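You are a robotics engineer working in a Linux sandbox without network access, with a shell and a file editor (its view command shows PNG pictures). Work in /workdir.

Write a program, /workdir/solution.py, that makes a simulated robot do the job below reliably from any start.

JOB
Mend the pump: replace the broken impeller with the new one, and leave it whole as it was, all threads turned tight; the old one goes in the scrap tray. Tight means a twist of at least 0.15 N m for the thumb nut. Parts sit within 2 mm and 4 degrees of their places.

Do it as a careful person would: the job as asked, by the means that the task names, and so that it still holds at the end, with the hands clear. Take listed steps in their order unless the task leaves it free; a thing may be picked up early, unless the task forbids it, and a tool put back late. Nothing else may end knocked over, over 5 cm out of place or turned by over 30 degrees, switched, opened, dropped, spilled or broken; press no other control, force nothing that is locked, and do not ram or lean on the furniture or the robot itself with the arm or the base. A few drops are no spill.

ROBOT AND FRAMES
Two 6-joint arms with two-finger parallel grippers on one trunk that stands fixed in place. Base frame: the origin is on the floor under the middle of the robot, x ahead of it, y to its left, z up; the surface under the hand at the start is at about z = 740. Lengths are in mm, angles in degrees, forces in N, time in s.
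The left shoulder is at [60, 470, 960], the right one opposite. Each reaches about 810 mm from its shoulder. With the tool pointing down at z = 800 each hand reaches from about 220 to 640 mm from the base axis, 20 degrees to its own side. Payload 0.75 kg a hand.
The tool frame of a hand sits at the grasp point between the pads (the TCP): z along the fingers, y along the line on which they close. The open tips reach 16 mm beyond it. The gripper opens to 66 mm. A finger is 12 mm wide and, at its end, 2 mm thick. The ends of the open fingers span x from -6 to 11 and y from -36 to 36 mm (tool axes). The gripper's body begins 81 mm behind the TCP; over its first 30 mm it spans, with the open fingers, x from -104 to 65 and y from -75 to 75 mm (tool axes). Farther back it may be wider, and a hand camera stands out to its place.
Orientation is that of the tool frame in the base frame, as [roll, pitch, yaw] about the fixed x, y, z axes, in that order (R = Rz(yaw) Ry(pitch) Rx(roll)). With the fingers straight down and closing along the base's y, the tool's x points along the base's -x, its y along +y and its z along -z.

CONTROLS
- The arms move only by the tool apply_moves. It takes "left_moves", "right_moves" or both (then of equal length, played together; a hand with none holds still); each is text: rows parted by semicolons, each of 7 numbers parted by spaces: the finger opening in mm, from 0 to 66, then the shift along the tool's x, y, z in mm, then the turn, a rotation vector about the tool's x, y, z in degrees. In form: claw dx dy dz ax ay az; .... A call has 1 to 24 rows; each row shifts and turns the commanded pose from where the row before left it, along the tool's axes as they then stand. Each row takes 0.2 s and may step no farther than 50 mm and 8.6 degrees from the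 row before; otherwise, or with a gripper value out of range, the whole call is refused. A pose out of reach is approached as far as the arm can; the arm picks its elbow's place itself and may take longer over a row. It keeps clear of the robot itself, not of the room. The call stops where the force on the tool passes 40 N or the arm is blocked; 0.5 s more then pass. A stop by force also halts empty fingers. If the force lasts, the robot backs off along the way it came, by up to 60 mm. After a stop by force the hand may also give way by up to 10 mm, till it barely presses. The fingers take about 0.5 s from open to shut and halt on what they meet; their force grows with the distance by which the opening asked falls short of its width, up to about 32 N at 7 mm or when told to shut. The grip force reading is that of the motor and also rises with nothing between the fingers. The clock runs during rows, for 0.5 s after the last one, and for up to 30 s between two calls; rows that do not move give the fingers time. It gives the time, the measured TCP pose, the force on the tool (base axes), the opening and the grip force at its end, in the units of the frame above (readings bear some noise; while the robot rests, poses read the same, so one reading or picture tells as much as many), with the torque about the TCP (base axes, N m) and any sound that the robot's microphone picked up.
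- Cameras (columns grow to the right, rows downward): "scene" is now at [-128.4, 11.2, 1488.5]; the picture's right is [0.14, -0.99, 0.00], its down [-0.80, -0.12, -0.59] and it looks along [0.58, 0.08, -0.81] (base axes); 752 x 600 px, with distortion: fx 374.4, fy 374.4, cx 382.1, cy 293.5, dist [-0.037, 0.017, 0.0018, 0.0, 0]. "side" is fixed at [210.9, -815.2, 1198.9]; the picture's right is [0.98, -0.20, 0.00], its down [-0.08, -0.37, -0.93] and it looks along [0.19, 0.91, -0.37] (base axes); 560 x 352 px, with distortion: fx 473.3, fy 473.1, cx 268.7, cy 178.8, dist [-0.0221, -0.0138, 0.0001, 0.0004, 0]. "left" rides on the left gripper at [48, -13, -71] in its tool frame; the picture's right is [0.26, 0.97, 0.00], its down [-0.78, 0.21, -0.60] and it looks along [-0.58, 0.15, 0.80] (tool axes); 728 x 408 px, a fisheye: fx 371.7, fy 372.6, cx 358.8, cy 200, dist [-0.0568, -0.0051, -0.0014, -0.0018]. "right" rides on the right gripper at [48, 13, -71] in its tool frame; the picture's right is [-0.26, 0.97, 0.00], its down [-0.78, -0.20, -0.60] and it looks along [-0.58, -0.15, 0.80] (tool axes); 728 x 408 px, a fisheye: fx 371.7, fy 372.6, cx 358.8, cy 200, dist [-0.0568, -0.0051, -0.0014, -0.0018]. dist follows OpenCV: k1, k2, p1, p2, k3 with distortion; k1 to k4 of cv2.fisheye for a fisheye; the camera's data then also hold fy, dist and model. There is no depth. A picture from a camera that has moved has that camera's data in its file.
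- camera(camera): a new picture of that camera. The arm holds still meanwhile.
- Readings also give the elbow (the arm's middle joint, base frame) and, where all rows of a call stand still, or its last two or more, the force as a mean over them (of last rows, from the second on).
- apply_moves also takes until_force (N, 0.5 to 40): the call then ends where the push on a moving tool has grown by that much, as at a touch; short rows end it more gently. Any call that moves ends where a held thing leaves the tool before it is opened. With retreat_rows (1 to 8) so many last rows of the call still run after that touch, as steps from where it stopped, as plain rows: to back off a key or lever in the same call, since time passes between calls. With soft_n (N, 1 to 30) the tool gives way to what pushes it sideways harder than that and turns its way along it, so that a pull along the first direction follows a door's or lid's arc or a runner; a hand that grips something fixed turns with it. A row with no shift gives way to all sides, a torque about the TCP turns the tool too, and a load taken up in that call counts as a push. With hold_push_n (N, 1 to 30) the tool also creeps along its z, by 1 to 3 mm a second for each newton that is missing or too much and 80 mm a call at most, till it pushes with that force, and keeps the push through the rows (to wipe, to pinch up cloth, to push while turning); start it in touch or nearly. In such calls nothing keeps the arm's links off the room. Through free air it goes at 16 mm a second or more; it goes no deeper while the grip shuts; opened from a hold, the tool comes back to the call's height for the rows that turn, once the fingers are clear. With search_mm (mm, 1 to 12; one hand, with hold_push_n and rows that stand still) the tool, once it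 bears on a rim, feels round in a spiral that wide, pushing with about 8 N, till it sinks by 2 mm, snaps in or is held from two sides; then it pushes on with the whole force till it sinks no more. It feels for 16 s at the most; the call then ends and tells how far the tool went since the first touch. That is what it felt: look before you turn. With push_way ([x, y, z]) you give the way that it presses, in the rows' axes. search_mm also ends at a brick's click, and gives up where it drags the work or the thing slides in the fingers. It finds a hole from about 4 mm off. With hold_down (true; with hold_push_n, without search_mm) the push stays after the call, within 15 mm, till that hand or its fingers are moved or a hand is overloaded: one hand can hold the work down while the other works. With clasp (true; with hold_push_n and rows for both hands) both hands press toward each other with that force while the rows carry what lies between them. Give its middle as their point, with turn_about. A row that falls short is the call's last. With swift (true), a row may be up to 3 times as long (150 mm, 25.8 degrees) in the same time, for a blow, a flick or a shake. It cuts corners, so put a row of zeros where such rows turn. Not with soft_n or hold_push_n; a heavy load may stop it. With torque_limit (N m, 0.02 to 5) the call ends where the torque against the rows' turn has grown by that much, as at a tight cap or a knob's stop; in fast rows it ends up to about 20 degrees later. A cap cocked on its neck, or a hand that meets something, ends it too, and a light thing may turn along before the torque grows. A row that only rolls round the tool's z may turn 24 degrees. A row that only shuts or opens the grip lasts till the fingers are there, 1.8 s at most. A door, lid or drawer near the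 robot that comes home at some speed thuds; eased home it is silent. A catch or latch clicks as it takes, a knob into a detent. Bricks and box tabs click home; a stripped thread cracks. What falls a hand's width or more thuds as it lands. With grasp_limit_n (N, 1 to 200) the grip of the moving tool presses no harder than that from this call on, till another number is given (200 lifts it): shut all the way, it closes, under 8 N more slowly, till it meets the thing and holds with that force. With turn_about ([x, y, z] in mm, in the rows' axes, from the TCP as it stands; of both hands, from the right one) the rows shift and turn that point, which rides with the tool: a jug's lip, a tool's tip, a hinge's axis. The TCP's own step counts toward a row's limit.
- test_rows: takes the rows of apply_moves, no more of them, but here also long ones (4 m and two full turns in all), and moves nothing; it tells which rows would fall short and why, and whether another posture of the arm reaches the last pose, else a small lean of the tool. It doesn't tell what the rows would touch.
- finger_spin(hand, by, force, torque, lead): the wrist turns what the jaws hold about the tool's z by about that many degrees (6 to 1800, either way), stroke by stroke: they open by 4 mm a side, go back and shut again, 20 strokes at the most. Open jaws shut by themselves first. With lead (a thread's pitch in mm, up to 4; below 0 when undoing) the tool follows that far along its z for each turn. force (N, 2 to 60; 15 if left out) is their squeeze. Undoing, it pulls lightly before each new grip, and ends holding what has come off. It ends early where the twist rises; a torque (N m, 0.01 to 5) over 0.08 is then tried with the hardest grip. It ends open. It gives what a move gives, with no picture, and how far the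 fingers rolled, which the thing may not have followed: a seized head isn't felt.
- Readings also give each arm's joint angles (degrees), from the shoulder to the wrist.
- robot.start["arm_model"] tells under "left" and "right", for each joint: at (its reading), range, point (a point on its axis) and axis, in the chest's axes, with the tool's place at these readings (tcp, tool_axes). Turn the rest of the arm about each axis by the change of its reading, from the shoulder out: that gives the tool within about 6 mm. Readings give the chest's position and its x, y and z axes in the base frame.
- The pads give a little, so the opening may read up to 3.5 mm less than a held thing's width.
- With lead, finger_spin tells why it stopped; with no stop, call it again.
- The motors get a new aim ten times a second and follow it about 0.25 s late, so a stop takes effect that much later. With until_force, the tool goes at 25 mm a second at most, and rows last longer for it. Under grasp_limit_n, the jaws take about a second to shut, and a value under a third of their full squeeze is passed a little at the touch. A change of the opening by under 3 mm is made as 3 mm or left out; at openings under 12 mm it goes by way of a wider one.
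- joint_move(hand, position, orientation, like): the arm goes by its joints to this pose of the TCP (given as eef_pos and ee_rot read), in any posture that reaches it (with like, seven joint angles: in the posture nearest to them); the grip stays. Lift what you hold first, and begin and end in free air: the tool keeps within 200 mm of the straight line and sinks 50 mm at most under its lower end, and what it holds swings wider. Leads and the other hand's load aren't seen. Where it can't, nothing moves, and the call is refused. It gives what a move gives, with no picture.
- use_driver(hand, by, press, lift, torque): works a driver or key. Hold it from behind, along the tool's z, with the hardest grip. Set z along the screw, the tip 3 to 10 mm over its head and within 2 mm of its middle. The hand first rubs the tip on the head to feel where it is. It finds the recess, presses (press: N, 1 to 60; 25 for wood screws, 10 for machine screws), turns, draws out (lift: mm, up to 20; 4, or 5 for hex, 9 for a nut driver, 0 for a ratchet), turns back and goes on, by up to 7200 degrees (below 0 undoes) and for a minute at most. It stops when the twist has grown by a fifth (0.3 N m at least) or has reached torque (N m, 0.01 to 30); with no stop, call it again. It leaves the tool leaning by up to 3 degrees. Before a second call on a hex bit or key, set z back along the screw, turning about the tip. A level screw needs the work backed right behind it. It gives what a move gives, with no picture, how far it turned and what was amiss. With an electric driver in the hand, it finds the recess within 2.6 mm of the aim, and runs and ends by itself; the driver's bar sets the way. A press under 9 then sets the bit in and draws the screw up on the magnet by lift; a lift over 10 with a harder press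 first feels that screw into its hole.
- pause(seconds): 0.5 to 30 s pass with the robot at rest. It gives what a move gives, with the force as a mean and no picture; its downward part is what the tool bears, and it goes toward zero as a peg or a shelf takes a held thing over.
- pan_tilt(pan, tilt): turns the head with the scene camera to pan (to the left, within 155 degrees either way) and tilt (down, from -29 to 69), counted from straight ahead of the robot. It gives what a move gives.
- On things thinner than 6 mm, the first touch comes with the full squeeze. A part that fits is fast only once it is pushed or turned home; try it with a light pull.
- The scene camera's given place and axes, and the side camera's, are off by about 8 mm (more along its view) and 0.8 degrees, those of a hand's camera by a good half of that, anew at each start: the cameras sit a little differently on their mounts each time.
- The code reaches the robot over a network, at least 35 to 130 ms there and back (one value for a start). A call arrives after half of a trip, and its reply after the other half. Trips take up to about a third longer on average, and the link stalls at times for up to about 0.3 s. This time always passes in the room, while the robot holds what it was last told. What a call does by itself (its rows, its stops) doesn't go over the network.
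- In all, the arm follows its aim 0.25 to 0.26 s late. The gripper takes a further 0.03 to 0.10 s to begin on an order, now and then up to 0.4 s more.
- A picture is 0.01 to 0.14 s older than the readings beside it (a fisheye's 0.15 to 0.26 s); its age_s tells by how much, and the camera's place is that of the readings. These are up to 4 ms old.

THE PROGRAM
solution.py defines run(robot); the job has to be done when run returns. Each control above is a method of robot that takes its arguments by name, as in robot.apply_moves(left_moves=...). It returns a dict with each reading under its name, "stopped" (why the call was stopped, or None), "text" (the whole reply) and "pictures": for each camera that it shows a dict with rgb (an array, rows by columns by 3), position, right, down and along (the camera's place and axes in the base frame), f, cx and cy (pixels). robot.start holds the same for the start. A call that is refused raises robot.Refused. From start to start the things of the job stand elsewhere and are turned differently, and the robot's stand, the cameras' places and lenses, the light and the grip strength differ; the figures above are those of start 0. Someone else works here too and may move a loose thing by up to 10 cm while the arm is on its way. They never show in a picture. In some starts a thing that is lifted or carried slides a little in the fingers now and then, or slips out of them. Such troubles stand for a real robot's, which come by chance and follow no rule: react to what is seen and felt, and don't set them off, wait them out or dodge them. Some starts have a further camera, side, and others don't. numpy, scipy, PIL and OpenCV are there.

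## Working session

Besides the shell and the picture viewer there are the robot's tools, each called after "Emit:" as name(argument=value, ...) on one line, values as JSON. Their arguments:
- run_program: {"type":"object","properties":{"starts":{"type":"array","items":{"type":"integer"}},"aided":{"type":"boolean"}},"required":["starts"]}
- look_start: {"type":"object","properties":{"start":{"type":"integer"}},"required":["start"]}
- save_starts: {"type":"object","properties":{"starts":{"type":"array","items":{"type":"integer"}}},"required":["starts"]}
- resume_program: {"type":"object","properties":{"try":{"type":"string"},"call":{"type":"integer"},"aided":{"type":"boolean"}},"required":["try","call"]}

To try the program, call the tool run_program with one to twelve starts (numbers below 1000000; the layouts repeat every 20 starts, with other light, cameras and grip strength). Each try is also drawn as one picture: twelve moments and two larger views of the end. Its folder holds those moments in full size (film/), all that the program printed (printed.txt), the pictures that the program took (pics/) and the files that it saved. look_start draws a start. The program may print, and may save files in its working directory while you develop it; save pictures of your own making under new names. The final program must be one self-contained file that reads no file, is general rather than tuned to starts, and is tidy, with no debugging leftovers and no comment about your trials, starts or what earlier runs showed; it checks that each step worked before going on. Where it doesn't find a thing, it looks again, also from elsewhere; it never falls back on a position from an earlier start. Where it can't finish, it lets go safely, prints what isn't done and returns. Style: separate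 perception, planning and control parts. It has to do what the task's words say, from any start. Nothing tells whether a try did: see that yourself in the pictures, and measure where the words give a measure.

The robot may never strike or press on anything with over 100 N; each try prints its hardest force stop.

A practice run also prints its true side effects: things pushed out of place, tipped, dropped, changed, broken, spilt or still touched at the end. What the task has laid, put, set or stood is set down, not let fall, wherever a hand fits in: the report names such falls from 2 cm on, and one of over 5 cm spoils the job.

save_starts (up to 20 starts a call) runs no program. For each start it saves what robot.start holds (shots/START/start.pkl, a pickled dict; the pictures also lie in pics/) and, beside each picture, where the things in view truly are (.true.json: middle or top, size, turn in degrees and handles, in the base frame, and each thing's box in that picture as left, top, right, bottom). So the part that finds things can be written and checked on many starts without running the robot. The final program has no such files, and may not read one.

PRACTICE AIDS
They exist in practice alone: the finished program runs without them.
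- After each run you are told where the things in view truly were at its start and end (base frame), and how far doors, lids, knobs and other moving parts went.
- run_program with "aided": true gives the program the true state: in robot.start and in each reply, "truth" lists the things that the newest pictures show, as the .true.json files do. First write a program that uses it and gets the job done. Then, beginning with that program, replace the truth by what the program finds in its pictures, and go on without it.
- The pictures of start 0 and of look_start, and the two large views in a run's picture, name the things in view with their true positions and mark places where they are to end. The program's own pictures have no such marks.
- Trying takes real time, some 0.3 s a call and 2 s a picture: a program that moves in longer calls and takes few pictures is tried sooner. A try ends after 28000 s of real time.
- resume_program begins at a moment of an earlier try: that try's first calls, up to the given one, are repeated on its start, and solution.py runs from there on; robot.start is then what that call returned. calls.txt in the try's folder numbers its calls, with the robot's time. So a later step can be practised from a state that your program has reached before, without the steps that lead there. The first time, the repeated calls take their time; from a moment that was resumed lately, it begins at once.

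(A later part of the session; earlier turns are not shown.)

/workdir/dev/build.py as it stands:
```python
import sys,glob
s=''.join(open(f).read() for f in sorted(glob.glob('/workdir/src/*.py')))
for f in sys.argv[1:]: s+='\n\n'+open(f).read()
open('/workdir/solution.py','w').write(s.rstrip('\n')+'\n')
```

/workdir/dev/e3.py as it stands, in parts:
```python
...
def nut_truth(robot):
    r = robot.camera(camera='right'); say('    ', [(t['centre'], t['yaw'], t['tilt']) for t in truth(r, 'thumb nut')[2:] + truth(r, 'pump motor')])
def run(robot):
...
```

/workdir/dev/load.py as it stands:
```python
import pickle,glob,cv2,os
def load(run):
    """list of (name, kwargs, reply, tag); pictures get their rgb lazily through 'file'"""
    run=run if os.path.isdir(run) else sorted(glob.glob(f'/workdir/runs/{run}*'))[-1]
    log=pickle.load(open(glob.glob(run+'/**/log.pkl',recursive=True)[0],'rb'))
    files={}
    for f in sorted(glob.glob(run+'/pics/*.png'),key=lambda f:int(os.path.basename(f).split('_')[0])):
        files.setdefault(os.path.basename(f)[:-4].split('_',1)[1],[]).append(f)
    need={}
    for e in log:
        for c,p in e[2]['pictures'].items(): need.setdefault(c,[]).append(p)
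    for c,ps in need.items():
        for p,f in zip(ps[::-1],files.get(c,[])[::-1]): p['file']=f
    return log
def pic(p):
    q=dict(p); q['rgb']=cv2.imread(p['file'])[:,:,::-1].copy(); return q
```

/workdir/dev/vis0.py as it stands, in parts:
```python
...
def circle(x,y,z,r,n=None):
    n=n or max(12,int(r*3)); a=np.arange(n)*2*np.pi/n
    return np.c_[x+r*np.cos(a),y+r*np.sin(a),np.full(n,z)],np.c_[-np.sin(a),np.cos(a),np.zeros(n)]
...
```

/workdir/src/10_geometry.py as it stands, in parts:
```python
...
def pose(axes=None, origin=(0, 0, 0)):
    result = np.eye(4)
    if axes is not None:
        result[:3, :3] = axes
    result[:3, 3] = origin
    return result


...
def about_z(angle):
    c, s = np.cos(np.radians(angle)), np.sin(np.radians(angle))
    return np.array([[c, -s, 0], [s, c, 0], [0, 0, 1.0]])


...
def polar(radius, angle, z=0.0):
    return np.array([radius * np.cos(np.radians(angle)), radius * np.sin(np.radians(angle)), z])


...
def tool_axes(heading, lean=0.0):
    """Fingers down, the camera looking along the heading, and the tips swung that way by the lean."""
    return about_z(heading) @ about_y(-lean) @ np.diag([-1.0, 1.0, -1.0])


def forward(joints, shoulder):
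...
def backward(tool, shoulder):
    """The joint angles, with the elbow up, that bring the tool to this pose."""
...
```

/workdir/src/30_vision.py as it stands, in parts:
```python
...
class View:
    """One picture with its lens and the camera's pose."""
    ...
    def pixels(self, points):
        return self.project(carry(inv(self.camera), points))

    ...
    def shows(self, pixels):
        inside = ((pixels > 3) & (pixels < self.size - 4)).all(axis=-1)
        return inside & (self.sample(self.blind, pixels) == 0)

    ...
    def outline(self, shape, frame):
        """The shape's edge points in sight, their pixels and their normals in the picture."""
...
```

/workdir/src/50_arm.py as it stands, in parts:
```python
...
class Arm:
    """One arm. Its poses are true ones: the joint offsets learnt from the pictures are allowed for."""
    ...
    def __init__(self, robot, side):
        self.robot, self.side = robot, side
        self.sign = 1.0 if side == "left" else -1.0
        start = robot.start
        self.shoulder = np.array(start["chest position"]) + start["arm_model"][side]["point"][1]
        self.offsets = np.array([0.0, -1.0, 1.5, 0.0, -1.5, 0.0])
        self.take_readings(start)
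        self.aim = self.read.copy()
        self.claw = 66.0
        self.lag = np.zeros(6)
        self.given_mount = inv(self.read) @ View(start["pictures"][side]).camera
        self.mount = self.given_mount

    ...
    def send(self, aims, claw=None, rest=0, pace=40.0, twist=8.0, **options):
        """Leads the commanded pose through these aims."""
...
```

View /workdir/view/a.png

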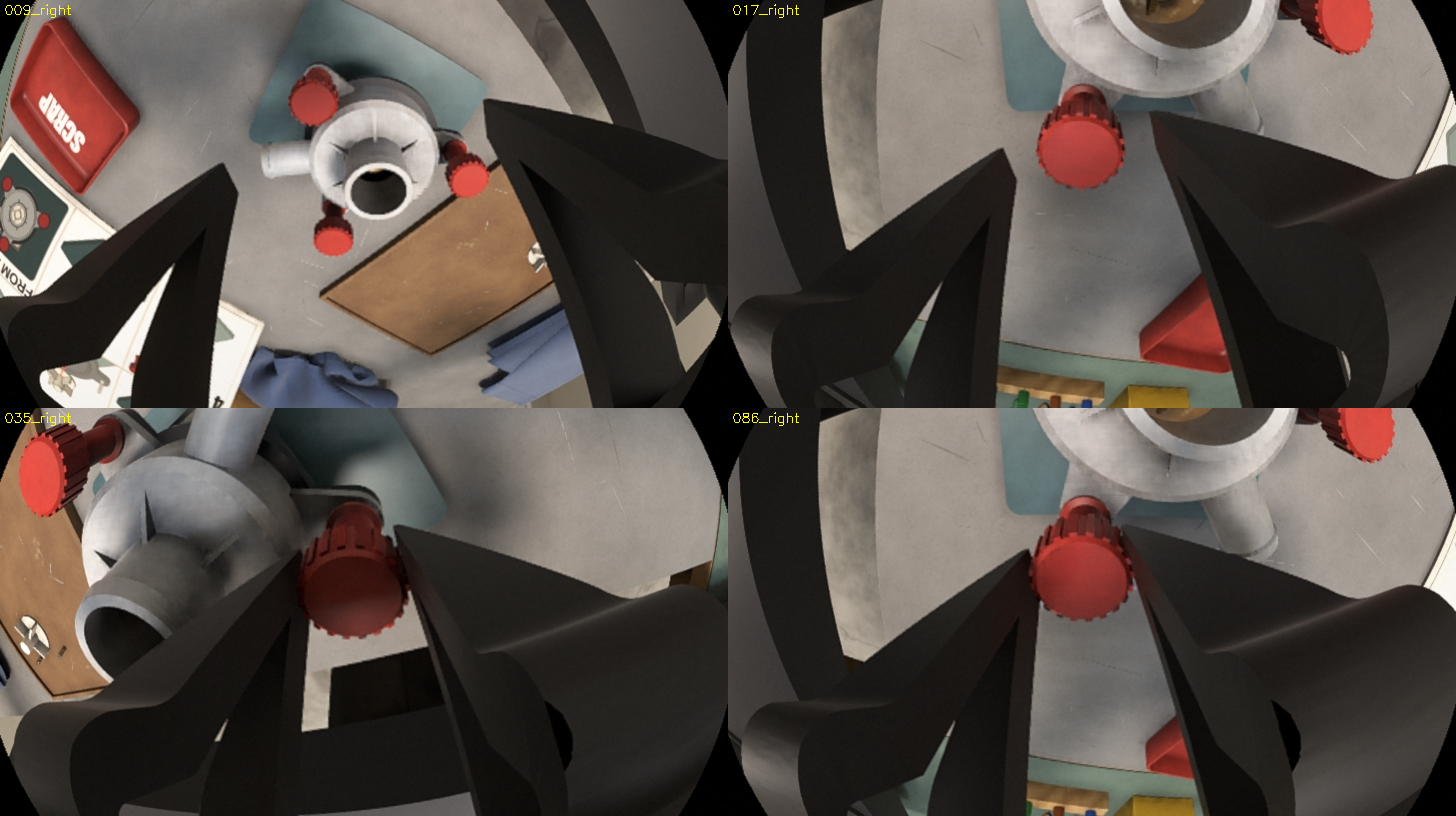

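```bash
cd /workdir && cat > dev/lib.py <<'E'
import glob,pickle,json,sys,os
sys.path.insert(0,'/workdir/dev')
exec(''.join(open(f).read() for f in sorted(glob.glob('/workdir/src/*.py'))))
from load import *
np.set_printoptions(precision=2, suppress=True, linewidth=200)
def shot(n):
    s=pickle.load(open(f'/workdir/shots/{n}/start.pkl','rb')); t={}
    for f in glob.glob(f'/workdir/shots/{n}/pics/*.true.json'):
        for q in json.load(open(f))['things']:
            if 'centre' in q and not any(o['centre']==q['centre'] for o in t.get(q['name'],[])): t.setdefault(q['name'],[]).append(q)
    return s,t
def overlay(view, items, sc=2):
    im = cv2.resize(view.rgb[:, :, ::-1], None, fx=sc, fy=sc, interpolation=cv2.INTER_CUBIC)
    for k, (shape, frame) in enumerate(items):
        P, px, n = view.outline(shape, frame)
        for p in px[view.shows(px)]:
            q = (p + .5) * sc - .5
            cv2.circle(im, (int(q[0] * 16), int(q[1] * 16)), 16, [(0, 255, 0), (255, 255, 0), (0, 255, 255)][k % 3], -1, cv2.LINE_AA, 4)
    return im
E
cat > dev/map.py <<'E'
from lib import *
ims=[]; S=2.6
for n in range(20):
    s,t=shot(n); v=View(s['pictures']['scene'])
    X,Y=np.meshgrid(np.arange(800,130,-S),np.arange(480,-480,-S),indexing='ij')
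    px=v.pixels(np.stack([X,Y,np.full_like(X,740)],-1)).astype(np.float32)
    im=cv2.remap(v.rgb[:,:,::-1],px[...,0],px[...,1],cv2.INTER_LINEAR).copy()
    P=lambda x,y:(int((480-y)/S),int((800-x)/S))
    for sg in (1,-1): cv2.circle(im,P(60,470*sg),int(590/S),(0,255,0),1)
    for k,l in t.items():
        for q in l:
            if k in('pump motor','brown parts board','scrap tray','pump leaflet'):
                c=np.array([[1,1],[1,-1],[-1,-1],[-1,1]])*q['size'][:2]/2; c=c@about_z(q['yaw'])[:2,:2].T+q['centre'][:2]
                cv2.polylines(im,[np.array([P(*p) for p in c])],True,(255,0,255),1)
            if k in('thumb nut','new impeller'): cv2.circle(im,P(*q['centre'][:2]),2,(0,255,255),-1)
    cv2.putText(im,str(n),(4,16),0,.6,(0,255,255),2); ims.append(im)
cv2.imwrite('view/a.png',np.vstack([np.hstack(ims[k:k+4]) for k in range(0,20,4)]))
print(s['arm_model']['left'])
E
cd /workdir && PYTHONPATH=dev python3 dev/map.py
```

```text
Traceback (most recent call last):
  File "/workdir/dev/map.py", line 1, in <module>
    from lib import *
  File "/workdir/dev/lib.py", line 3, in <module>
    exec(''.join(open(f).read() for f in sorted(glob.glob('/workdir/src/*.py'))))
    ~~~~^^^^^^^^^^^^^^^^^^^^^^^^^^^^^^^^^^^^^^^^^^^^^^^^^^^^^^^^^^^^^^^^^^^^^^^^^
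  File "<string>", line 5, in <module>
ModuleNotFoundError: No module named 'cv2'
```

View /workdir/view/a.png

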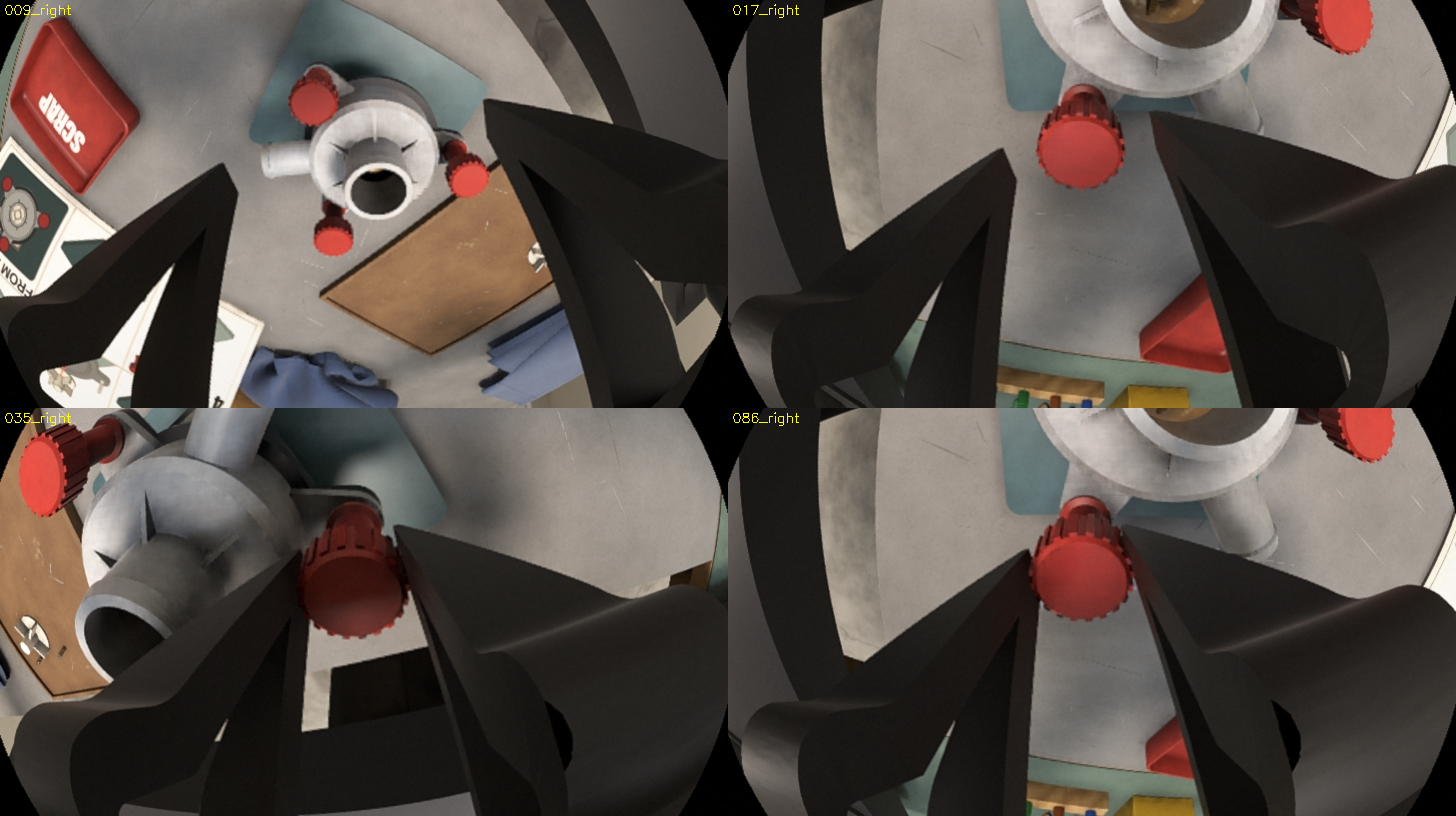

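```bash
cd /workdir && python3 dev/map.py
```

```text
{'at': [49.81, 5.61, 0.0, 78.01, 0.11, 97.54, 49.72], 'range': [[-175.0, 175.0], [-104.0, 70.0], [0.0, 0.0], [2.0, 178.0], [-175.0, 175.0], [-105.0, 126.0], [-175.0, 175.0]], 'point': [[60.0, 470.0, -48.0], [60.0, 470.0, 0.0], [60.0, 470.0, 0.0], [117.2, 402.3, 292.7], [245.4, 250.5, 315.0], [309.6, 174.6, 326.1], [308.1, 176.1, 221.4]], 'axis': [[0.0, 0.0, -1.0], [0.7639, 0.6453, 0.0], [0.0, 0.0, 0.0], [0.7639, 0.6453, 0.0], [-0.6414, 0.7592, -0.1111], [0.764, 0.6452, -0.0019], [0.0144, -0.0142, 0.9998]], 'slides': [False, False, False, False, False, False, False], 'tcp': [306.8, 177.4, 126.4], 'tool_axes': [[-0.9999, 0.0008, 0.0137], [0.001, 0.9999, 0.0142], [-0.0136, 0.0142, -0.9998]]}
```

View /workdir/view/a.png

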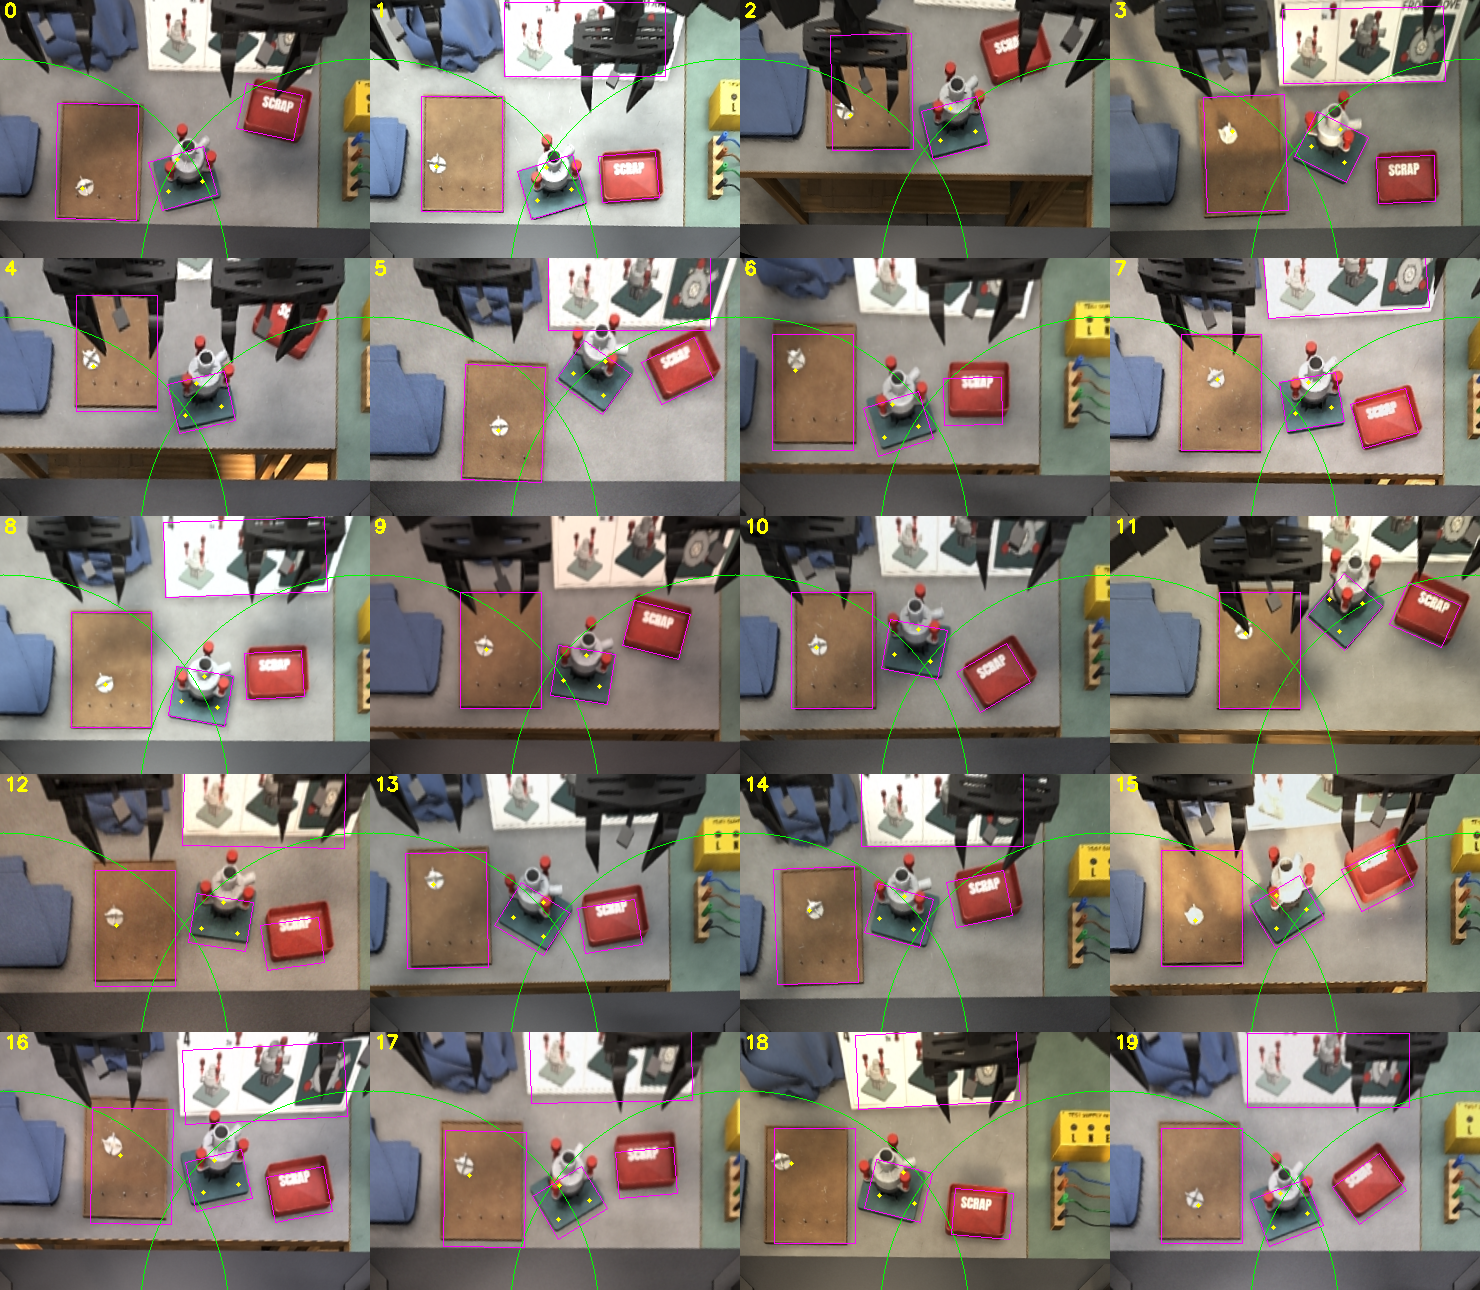

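```bash
cd /workdir && cat > dev/e4.py <<'E'
def run(robot):
    rec = []
    rng = np.random.default_rng(1)
    for side, r, z, lean in (('right', 480, 930, 0), ('left', 590, 930, 5)):
        A = Arm(robot, side); az = -A.sign * 50
        T = pose(tool_axes(az, lean), A.shoulder * (1, 1, 0) + polar(r, az, z))
        A.send([T], rest=2); q0 = backward(T, A.shoulder)
        def go(dq, rest=0):
            A.send([forward(q0 + dq, A.shoulder)], rest=rest); rec.append((side, A.reply['time'], q0 + dq, A.joints, A.force, A.torque, rest))
        for k in range(4): go(0, 4)
        seq = list(np.arange(0.2, 1.7, 0.2)) + [1.6] * 3 + list(np.arange(1.4, -1.7, -0.2)) + [-1.6] * 3 + [-1.0] * 2
        for s in seq: go(s * np.array([0.6, 1, -1, 0.6, 0.6, 1]))
        for k in range(4): go(-0.5 * np.array([0.6, 1, -1, 0.6, 0.6, 1]), 9)
        for k in range(12):
            d = rng.normal(0, 1.2, 6)
            go(d); go(d); go(d, 4)
        A.send([pose(tool_axes(0), (330, A.sign * 330, 1000))])
    import pickle; pickle.dump(rec, open('rec.pkl', 'wb'))
    import os; print(os.getcwd(), os.listdir('/workdir')[:3], list(robot.start.keys()))
E
python3 dev/build.py dev/dbg.py dev/e4.py
```

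```text
(no output)
```

Emit:
run_program(starts=[0,1], aided=true)

```text
start 0: the program ran to its end; ended at 171 s after 156 calls; force stops 0; side effects: none; picture: runs/007_start0/film.png
truly, at the start (base frame, mm): pump motor middle [335.0, 4.0, 784.0], turned -74.0 degrees; pump cover middle [347.0, 5.0, 835.0], turned -74.0 degrees; new impeller middle [309.0, 265.0, 757.0], turned 24.0 degrees; thumb nut middle [385.0, 18.0, 831.0], turned -74.0 degrees; thumb nut middle [301.0, 43.0, 831.0], turned -74.0 degrees; thumb nut middle [327.0, -47.0, 831.0], turned -74.0 degrees; broken impeller middle [334.0, 5.0, 822.0], turned -74.0 degrees; scrap tray top [509.0, -221.0, 744.0], turned 78.0 degrees; brown parts board middle [379.0, 228.0, 749.0], turned -91.0 degrees; scrap tray middle [509.0, -221.0, 755.0], turned -102.0 degrees; folded work shorts middle [412.0, 537.0, 764.0], turned -89.0 degrees; folded work shorts middle [402.0, 532.0, 748.0], turned -91.0 degrees; blue work shorts middle [714.0, 286.0, 774.0], its own corners (two of the hem, then the upper outer ends) [[668.0, 296.0, 741.0], [677.0, 167.0, 741.0], [781.0, 168.0, 745.0], [807.0, 316.0, 742.0]], the middle of its top edge [734.0, 211.0, 741.0], 18% lying open; black plug middle [310.0, -418.0, 770.0], turned -90.0 degrees; green plug middle [348.0, -418.0, 770.0], turned -90.0 degrees
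truly, at the end (base frame, mm): pump motor middle [335.0, 4.0, 784.0], turned -74.0 degrees; pump cover middle [347.0, 5.0, 835.0], turned -74.0 degrees; new impeller middle [309.0, 265.0, 757.0], turned 24.0 degrees; thumb nut middle [385.0, 18.0, 831.0], turned -74.0 degrees; thumb nut middle [301.0, 43.0, 831.0], turned -74.0 degrees; thumb nut middle [327.0, -47.0, 831.0], turned -74.0 degrees; scrap tray top [509.0, -221.0, 744.0], turned 78.0 degrees; black plug middle [310.0, -418.0, 770.0], turned -90.0 degrees; green plug middle [348.0, -418.0, 770.0], turned -90.0 degrees; brown plug middle [386.0, -418.0, 770.0], turned -90.0 degrees; blue plug middle [424.0, -418.0, 770.0], turned -90.0 degrees; brown parts board middle [379.0, 228.0, 749.0], turned -91.0 degrees; scrap tray middle [509.0, -221.0, 755.0], turned -102.0 degrees; folded work shorts middle [412.0, 537.0, 764.0], turned -89.0 degrees; folded work shorts middle [402.0, 532.0, 748.0], turned -91.0 degrees; blue work shorts middle [714.0, 286.0, 774.0], its own corners (two of the hem, then the upper outer ends) [[668.0, 296.0, 741.0], [677.0, 167.0, 741.0], [781.0, 168.0, 745.0], [807.0, 316.0, 742.0]], the middle of its top edge [734.0, 211.0, 741.0], 18% lying open
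/workdir/runs/007_start0 ['src', 'NOTES.md', 'shots'] ['stopped', 'text', 'time', 'left_eef_pos', 'left_ee_rot', 'left_force', 'left_torque', 'left_finger_gap', 'left_finger_force', 'left_joint angles', 'left_elbow', 'right_eef_pos', 'right_ee_rot', 'right_force', 'right_torque', 'right_finger_gap', 'right_finger_force', 'right_joint angles', 'right_elbow', 'chest position', 'chest axes', 'head pan, tilt', 'truth', 'pictures', 'arm_model']

start 1: the program ran to its end; ended at 177 s after 156 calls; force stops 0; side effects: none; picture: runs/007_start1/film.png
truly, at the start (base frame, mm): pump motor middle [314.0, 7.0, 784.0], turned -73.0 degrees; pump cover middle [326.0, 8.0, 835.0], turned -73.0 degrees; new impeller middle [368.0, 306.0, 757.0], turned -99.0 degrees; thumb nut middle [364.0, 22.0, 831.0], turned -73.0 degrees; thumb nut middle [279.0, 45.0, 831.0], turned -73.0 degrees; thumb nut middle [307.0, -45.0, 831.0], turned -73.0 degrees; broken impeller middle [313.0, 7.0, 822.0], turned -73.0 degrees; scrap tray top [339.0, -194.0, 744.0], turned 95.0 degrees; scrap tray middle [339.0, -194.0, 755.0], turned -85.0 degrees; brown parts board middle [400.0, 240.0, 749.0], turned -90.0 degrees; green plug middle [348.0, -418.0, 770.0], turned -90.0 degrees; black plug middle [310.0, -418.0, 770.0], turned -90.0 degrees; brown plug middle [386.0, -418.0, 770.0], turned -90.0 degrees; pump leaflet middle [698.0, -79.0, 873.0], turned -90.0 degrees; blue plug middle [424.0, -418.0, 770.0], turned -90.0 degrees; folded work shorts middle [412.0, 537.0, 764.0], turned -89.0 degrees
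truly, at the end (base frame, mm): pump motor middle [314.0, 7.0, 784.0], turned -73.0 degrees; pump cover middle [326.0, 8.0, 835.0], turned -73.0 degrees; new impeller middle [368.0, 306.0, 757.0], turned -99.0 degrees; thumb nut middle [364.0, 22.0, 831.0], turned -73.0 degrees; thumb nut middle [279.0, 45.0, 831.0], turned -73.0 degrees; thumb nut middle [307.0, -45.0, 831.0], turned -73.0 degrees; scrap tray top [339.0, -194.0, 744.0], turned 95.0 degrees; black plug middle [310.0, -418.0, 770.0], turned -90.0 degrees; green plug middle [348.0, -418.0, 770.0], turned -90.0 degrees; brown plug middle [386.0, -418.0, 770.0], turned -90.0 degrees; blue plug middle [424.0, -418.0, 770.0], turned -90.0 degrees; brown parts board middle [400.0, 240.0, 749.0], turned -90.0 degrees; scrap tray middle [339.0, -194.0, 755.0], turned -85.0 degrees; folded work shorts middle [412.0, 537.0, 764.0], turned -89.0 degrees; folded work shorts middle [403.0, 532.0, 748.0], turned -91.0 degrees; blue work shorts middle [714.0, 286.0, 774.0], its own corners (two of the hem, then the upper outer ends) [[668.0, 296.0, 741.0], [677.0, 167.0, 741.0], [781.0, 168.0, 745.0], [807.0, 316.0, 742.0]], the middle of its top edge [734.0, 210.0, 741.0], 18% lying open
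/workdir/runs/007_start1 ['src', 'NOTES.md', 'shots'] ['stopped', 'text', 'time', 'left_eef_pos', 'left_ee_rot', 'left_force', 'left_torque', 'left_finger_gap', 'left_finger_force', 'left_joint angles', 'left_elbow', 'right_eef_pos', 'right_ee_rot', 'right_force', 'right_torque', 'right_finger_gap', 'right_finger_force', 'right_joint angles', 'right_elbow', 'chest position', 'chest axes', 'head pan, tilt', 'truth', 'pictures', 'arm_model']
```

```bash
cd /workdir && python3 - <<'E'
import pickle,numpy as np
np.set_printoptions(precision=2,suppress=True,linewidth=200,formatter={'float':'{:5.2f}'.format})
rec=pickle.load(open('runs/007_start0/rec.pkl','rb'))
r=[x for x in rec if x[0]=='right']; q0=r[0][2]; print(q0)
for s,t,c,m,F,T,rest in r[:52]: print('%5.1f'%t,c-q0,m-q0,c-m,F)
E
```

```text
[50.00 38.05 65.66  0.00 76.28  0.00]
  4.0 [ 0.00  0.00  0.00  0.00  0.00  0.00] [ 0.21 -0.55 -0.12  0.10  0.07  0.29] [-0.21  0.55  0.12 -0.10 -0.07 -0.29] [-0.30  0.90  2.00]
  5.6 [ 0.00  0.00  0.00  0.00  0.00  0.00] [ 0.22 -0.52 -0.06  0.10  0.08  0.30] [-0.22  0.52  0.06 -0.10 -0.08 -0.30] [-0.60  1.10  1.70]
  7.2 [ 0.00  0.00  0.00  0.00  0.00  0.00] [ 0.22 -0.53  0.00  0.10  0.02  0.29] [-0.22  0.53 -0.00 -0.10 -0.02 -0.29] [-0.60  0.30  2.30]
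  8.7 [ 0.00  0.00  0.00  0.00  0.00  0.00] [ 0.20 -0.44 -0.07  0.10  0.12  0.27] [-0.20  0.44  0.07 -0.10 -0.12 -0.27] [-0.70  0.50  1.50]
  9.5 [ 0.12  0.20 -0.20  0.12  0.12  0.20] [ 0.17 -0.19 -0.12  0.10  0.21  0.25] [-0.05  0.39 -0.08  0.02 -0.09 -0.05] [-3.80 -3.60  1.00]
 10.3 [ 0.24  0.40 -0.40  0.24  0.24  0.40] [ 0.16  0.01 -0.09  0.41  0.18  0.26] [ 0.08  0.39 -0.31 -0.17  0.06  0.14] [-5.00 -5.20 -0.50]
 11.1 [ 0.36  0.60 -0.60  0.36  0.36  0.60] [ 0.17  0.05 -0.16  0.41  0.21  0.27] [ 0.19  0.55 -0.44 -0.05  0.15  0.33] [-2.40 -4.80  1.20]
 11.9 [ 0.48  0.80 -0.80  0.48  0.48  0.80] [ 0.17  0.14  0.00  0.72  0.05  0.50] [ 0.31  0.66 -0.80 -0.24  0.43  0.30] [-4.00 -5.40  0.30]
 12.7 [ 0.60  1.00 -1.00  0.60  0.60  1.00] [ 0.18  0.16 -0.02  0.72  0.05  0.61] [ 0.42  0.84 -0.98 -0.12  0.55  0.39] [-2.70 -4.80  2.00]
 13.4 [ 0.72  1.20 -1.20  0.72  0.72  1.20] [ 0.31  0.89 -0.63  0.73  0.63  0.85] [ 0.41  0.31 -0.57 -0.01  0.09  0.35] [-5.60 -9.70 -1.40]
 14.2 [ 0.84  1.40 -1.40  0.84  0.84  1.40] [ 0.57  1.08 -0.93  0.74  0.74  1.11] [ 0.27  0.32 -0.47  0.10  0.10  0.29] [-6.00 -8.00 -0.80]
 15.0 [ 0.96  1.60 -1.60  0.96  0.96  1.60] [ 0.61  1.47 -1.32  0.96  1.23  1.20] [ 0.35  0.13 -0.28  0.00 -0.27  0.40] [-6.10 -7.10 -1.50]
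 15.8 [ 0.96  1.60 -1.60  0.96  0.96  1.60] [ 0.62  1.48 -1.34  0.96  1.24  1.21] [ 0.34  0.12 -0.26  0.00 -0.28  0.39] [-5.00 -6.60  0.20]
 16.6 [ 0.96  1.60 -1.60  0.96  0.96  1.60] [ 0.63  1.44 -1.28  0.96  1.11  1.23] [ 0.33  0.16 -0.32  0.00 -0.15  0.37] [-4.30 -5.60 -0.30]
 17.4 [ 0.96  1.60 -1.60  0.96  0.96  1.60] [ 0.64  1.46 -1.32  0.95  1.14  1.13] [ 0.32  0.14 -0.28  0.01 -0.18  0.47] [-4.30 -5.70 -0.90]
 18.1 [ 0.84  1.40 -1.40  0.84  0.84  1.40] [ 0.64  1.50 -1.39  0.96  1.27  1.14] [ 0.20 -0.10 -0.01 -0.12 -0.43  0.26] [-3.10 -4.60 -1.20]
 19.1 [ 0.72  1.20 -1.20  0.72  0.72  1.20] [ 0.66  1.47 -1.21  0.94  0.42  1.24] [ 0.06 -0.27  0.01 -0.22  0.30 -0.04] [ 5.10  6.50  1.40]
 19.9 [ 0.60  1.00 -1.00  0.60  0.60  1.00] [ 0.65  1.45 -1.08  0.95  0.41  1.23] [-0.05 -0.45  0.08 -0.35  0.19 -0.23] [ 2.80  3.50 -0.90]
 20.7 [ 0.48  0.80 -0.80  0.48  0.48  0.80] [ 0.61  1.44 -1.06  0.84  0.41  0.91] [-0.13 -0.64  0.26 -0.36  0.07 -0.11] [ 5.00  6.70  1.30]
 21.5 [ 0.36  0.60 -0.60  0.36  0.36  0.60] [ 0.59  1.46 -0.74  0.84  0.27  0.60] [-0.23 -0.86  0.14 -0.48  0.09  0.00] [ 6.00  7.90  0.00]
 22.3 [ 0.24  0.40 -0.40  0.24  0.24  0.40] [ 0.38  1.46 -0.76  0.83  0.39  0.39] [-0.14 -1.06  0.36 -0.59 -0.15  0.01] [ 4.50  6.60 -0.90]
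 23.1 [ 0.12  0.20 -0.20  0.12  0.12  0.20] [ 0.38  1.36 -0.70  0.32  0.33  0.41] [-0.26 -1.16  0.50 -0.20 -0.21 -0.21] [ 7.30  8.30  0.00]
 23.8 [ 0.00  0.00  0.00  0.00  0.00  0.00] [ 0.39  1.32 -0.67  0.21  0.34  0.44] [-0.39 -1.32  0.67 -0.21 -0.34 -0.44] [ 5.20  8.10 -1.40]
 24.6 [-0.12 -0.20  0.20 -0.12 -0.12 -0.20] [ 0.24  0.87 -0.46  0.11  0.09  0.32] [-0.36 -1.07  0.66 -0.23 -0.21 -0.52] [ 6.80  9.70 -0.30]
 25.4 [-0.24 -0.40  0.40 -0.24 -0.24 -0.40] [ 0.09  0.79 -0.28  0.10 -0.01  0.16] [-0.33 -1.19  0.68 -0.34 -0.23 -0.56] [ 6.70  9.80  0.00]
 26.2 [-0.36 -0.60  0.60 -0.36 -0.36 -0.60] [-0.14  0.58 -0.17  0.10  0.09 -0.07] [-0.22 -1.18  0.77 -0.46 -0.45 -0.53] [ 7.90  9.30 -0.10]
 27.0 [-0.48 -0.80  0.80 -0.48 -0.48 -0.80] [-0.19  0.12  0.39 -0.10 -0.41 -0.56] [-0.29 -0.92  0.41 -0.38 -0.07 -0.24] [ 6.90  8.70  0.30]
 27.8 [-0.60 -1.00  1.00 -0.60 -0.60 -1.00] [-0.27  0.03  0.54 -0.21 -0.08 -0.72] [-0.33 -1.03  0.46 -0.39 -0.52 -0.28] [ 1.10  2.60 -2.70]
 28.5 [-0.72 -1.20  1.20 -0.72 -0.72 -1.20] [-0.30 -0.08  0.46 -0.41 -0.29 -0.70] [-0.42 -1.12  0.74 -0.31 -0.43 -0.50] [ 7.00  9.70 -0.30]
 29.3 [-0.84 -1.40  1.40 -0.84 -0.84 -1.40] [-0.60 -0.15  0.57 -0.41 -0.34 -1.00] [-0.24 -1.25  0.83 -0.43 -0.50 -0.40] [ 6.30  8.90 -0.70]
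 30.1 [-0.96 -1.60  1.60 -0.96 -0.96 -1.60] [-0.72 -0.76  1.33 -0.50 -0.98 -1.59] [-0.24 -0.84  0.27 -0.46  0.02 -0.01] [ 6.30  9.80  1.10]
 30.9 [-0.96 -1.60  1.60 -0.96 -0.96 -1.60] [-0.74 -0.78  1.36 -0.50 -0.99 -1.62] [-0.22 -0.82  0.24 -0.46  0.03  0.02] [ 6.10  9.40  0.10]
 31.7 [-0.96 -1.60  1.60 -0.96 -0.96 -1.60] [-0.75 -0.79  1.38 -0.50 -1.00 -1.62] [-0.21 -0.81  0.22 -0.46  0.04  0.02] [ 7.00  9.00  0.80]
 32.5 [-0.96 -1.60  1.60 -0.96 -0.96 -1.60] [-0.76 -0.81  1.41 -0.50 -1.01 -1.63] [-0.20 -0.79  0.19 -0.46  0.05  0.03] [ 6.10  8.30  0.20]
 33.2 [-0.60 -1.00  1.00 -0.60 -0.60 -1.00] [-0.75 -0.83  1.43 -0.52 -0.51 -1.43] [ 0.15 -0.17 -0.43 -0.08 -0.09  0.43] [-3.50 -4.40 -2.00]
 34.0 [-0.60 -1.00  1.00 -0.60 -0.60 -1.00] [-0.76 -0.88  1.47 -0.52 -0.60 -1.43] [ 0.16 -0.12 -0.47 -0.08  0.00  0.43] [-2.60 -4.40 -1.40]
 36.6 [-0.30 -0.50  0.50 -0.30 -0.30 -0.50] [-0.63 -0.85  1.10 -0.20 -0.45 -0.88] [ 0.33  0.35 -0.60 -0.10  0.15  0.38] [-5.10 -5.90 -2.10]
 39.2 [-0.30 -0.50  0.50 -0.30 -0.30 -0.50] [-0.61 -0.79  0.95 -0.20 -0.36 -0.86] [ 0.31  0.29 -0.45 -0.10  0.06  0.36] [-3.80 -4.70 -1.70]
 41.8 [-0.30 -0.50  0.50 -0.30 -0.30 -0.50] [-0.56 -0.84  0.98 -0.20 -0.45 -0.81] [ 0.26  0.34 -0.48 -0.10  0.15  0.31] [-3.40 -5.20 -1.90]
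 44.4 [-0.30 -0.50  0.50 -0.30 -0.30 -0.50] [-0.54 -0.80  0.90 -0.20 -0.40 -0.79] [ 0.24  0.30 -0.40 -0.10  0.10  0.29] [-2.80 -4.50 -0.20]
 45.1 [ 0.41  0.99  0.40 -1.56  1.09  0.54] [ 0.16  0.44  0.90 -1.33  0.97  0.26] [ 0.25  0.55 -0.50 -0.23  0.12  0.28] [-5.80 -8.10 -1.30]
 45.9 [ 0.41  0.99  0.40 -1.56  1.09  0.54] [ 0.17  0.50  0.86 -1.33  1.04  0.26] [ 0.25  0.49 -0.47 -0.23  0.04  0.28] [-5.70 -8.10 -0.40]
 47.5 [ 0.41  0.99  0.40 -1.56  1.09  0.54] [ 0.17  0.53  0.78 -1.33  1.09  0.26] [ 0.24  0.45 -0.38 -0.23 -0.00  0.27] [-4.60 -6.90 -0.60]
 48.3 [-0.64  0.70  0.44  0.35  0.03  0.66] [-0.30  0.53  0.76  0.42  0.41  0.30] [-0.34  0.17 -0.32 -0.07 -0.37  0.36] [-5.20 -6.20 -1.60]
 49.1 [-0.64  0.70  0.44  0.35  0.03  0.66] [-0.31  0.58  0.66  0.43  0.46  0.40] [-0.34  0.12 -0.22 -0.07 -0.43  0.26] [-5.20 -5.70 -1.40]
 50.7 [-0.64  0.70  0.44  0.35  0.03  0.66] [-0.36  0.54  0.69  0.53  0.36  0.32] [-0.29  0.15 -0.26 -0.17 -0.32  0.34] [-5.10 -5.40 -0.40]
 51.5 [-0.88 -0.20 -0.58  0.72  0.05 -0.35] [-0.37  0.60 -0.16  0.62  0.26  0.18] [-0.51 -0.80 -0.42  0.10 -0.21 -0.54] [-1.40 -1.50 -3.60]
 52.2 [-0.88 -0.20 -0.58  0.72  0.05 -0.35] [-0.38  0.57 -0.22  0.62  0.24  0.17] [-0.50 -0.77 -0.36  0.10 -0.19 -0.52] [-1.30 -1.20 -3.10]
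 53.8 [-0.88 -0.20 -0.58  0.72  0.05 -0.35] [-0.38  0.58 -0.32  0.62  0.34  0.17] [-0.50 -0.77 -0.26  0.10 -0.29 -0.52] [-0.80 -0.10 -2.80]
 54.6 [-0.94 -0.31  0.01 -0.33  1.55  1.21] [-0.58  0.51 -0.27  0.03  1.46  1.01] [-0.36 -0.81  0.28 -0.36  0.09  0.20] [ 5.50  7.20 -0.40]
 55.4 [-0.94 -0.31  0.01 -0.33  1.55  1.21] [-0.56  0.48 -0.25 -0.07  1.47  1.05] [-0.37 -0.79  0.26 -0.26  0.08  0.16] [ 6.10  5.50 -0.90]
 57.0 [-0.94 -0.31  0.01 -0.33  1.55  1.21] [-0.58  0.45 -0.21 -0.07  1.46  1.03] [-0.36 -0.76  0.22 -0.26  0.09  0.17] [ 4.30  5.10 -1.10]
```

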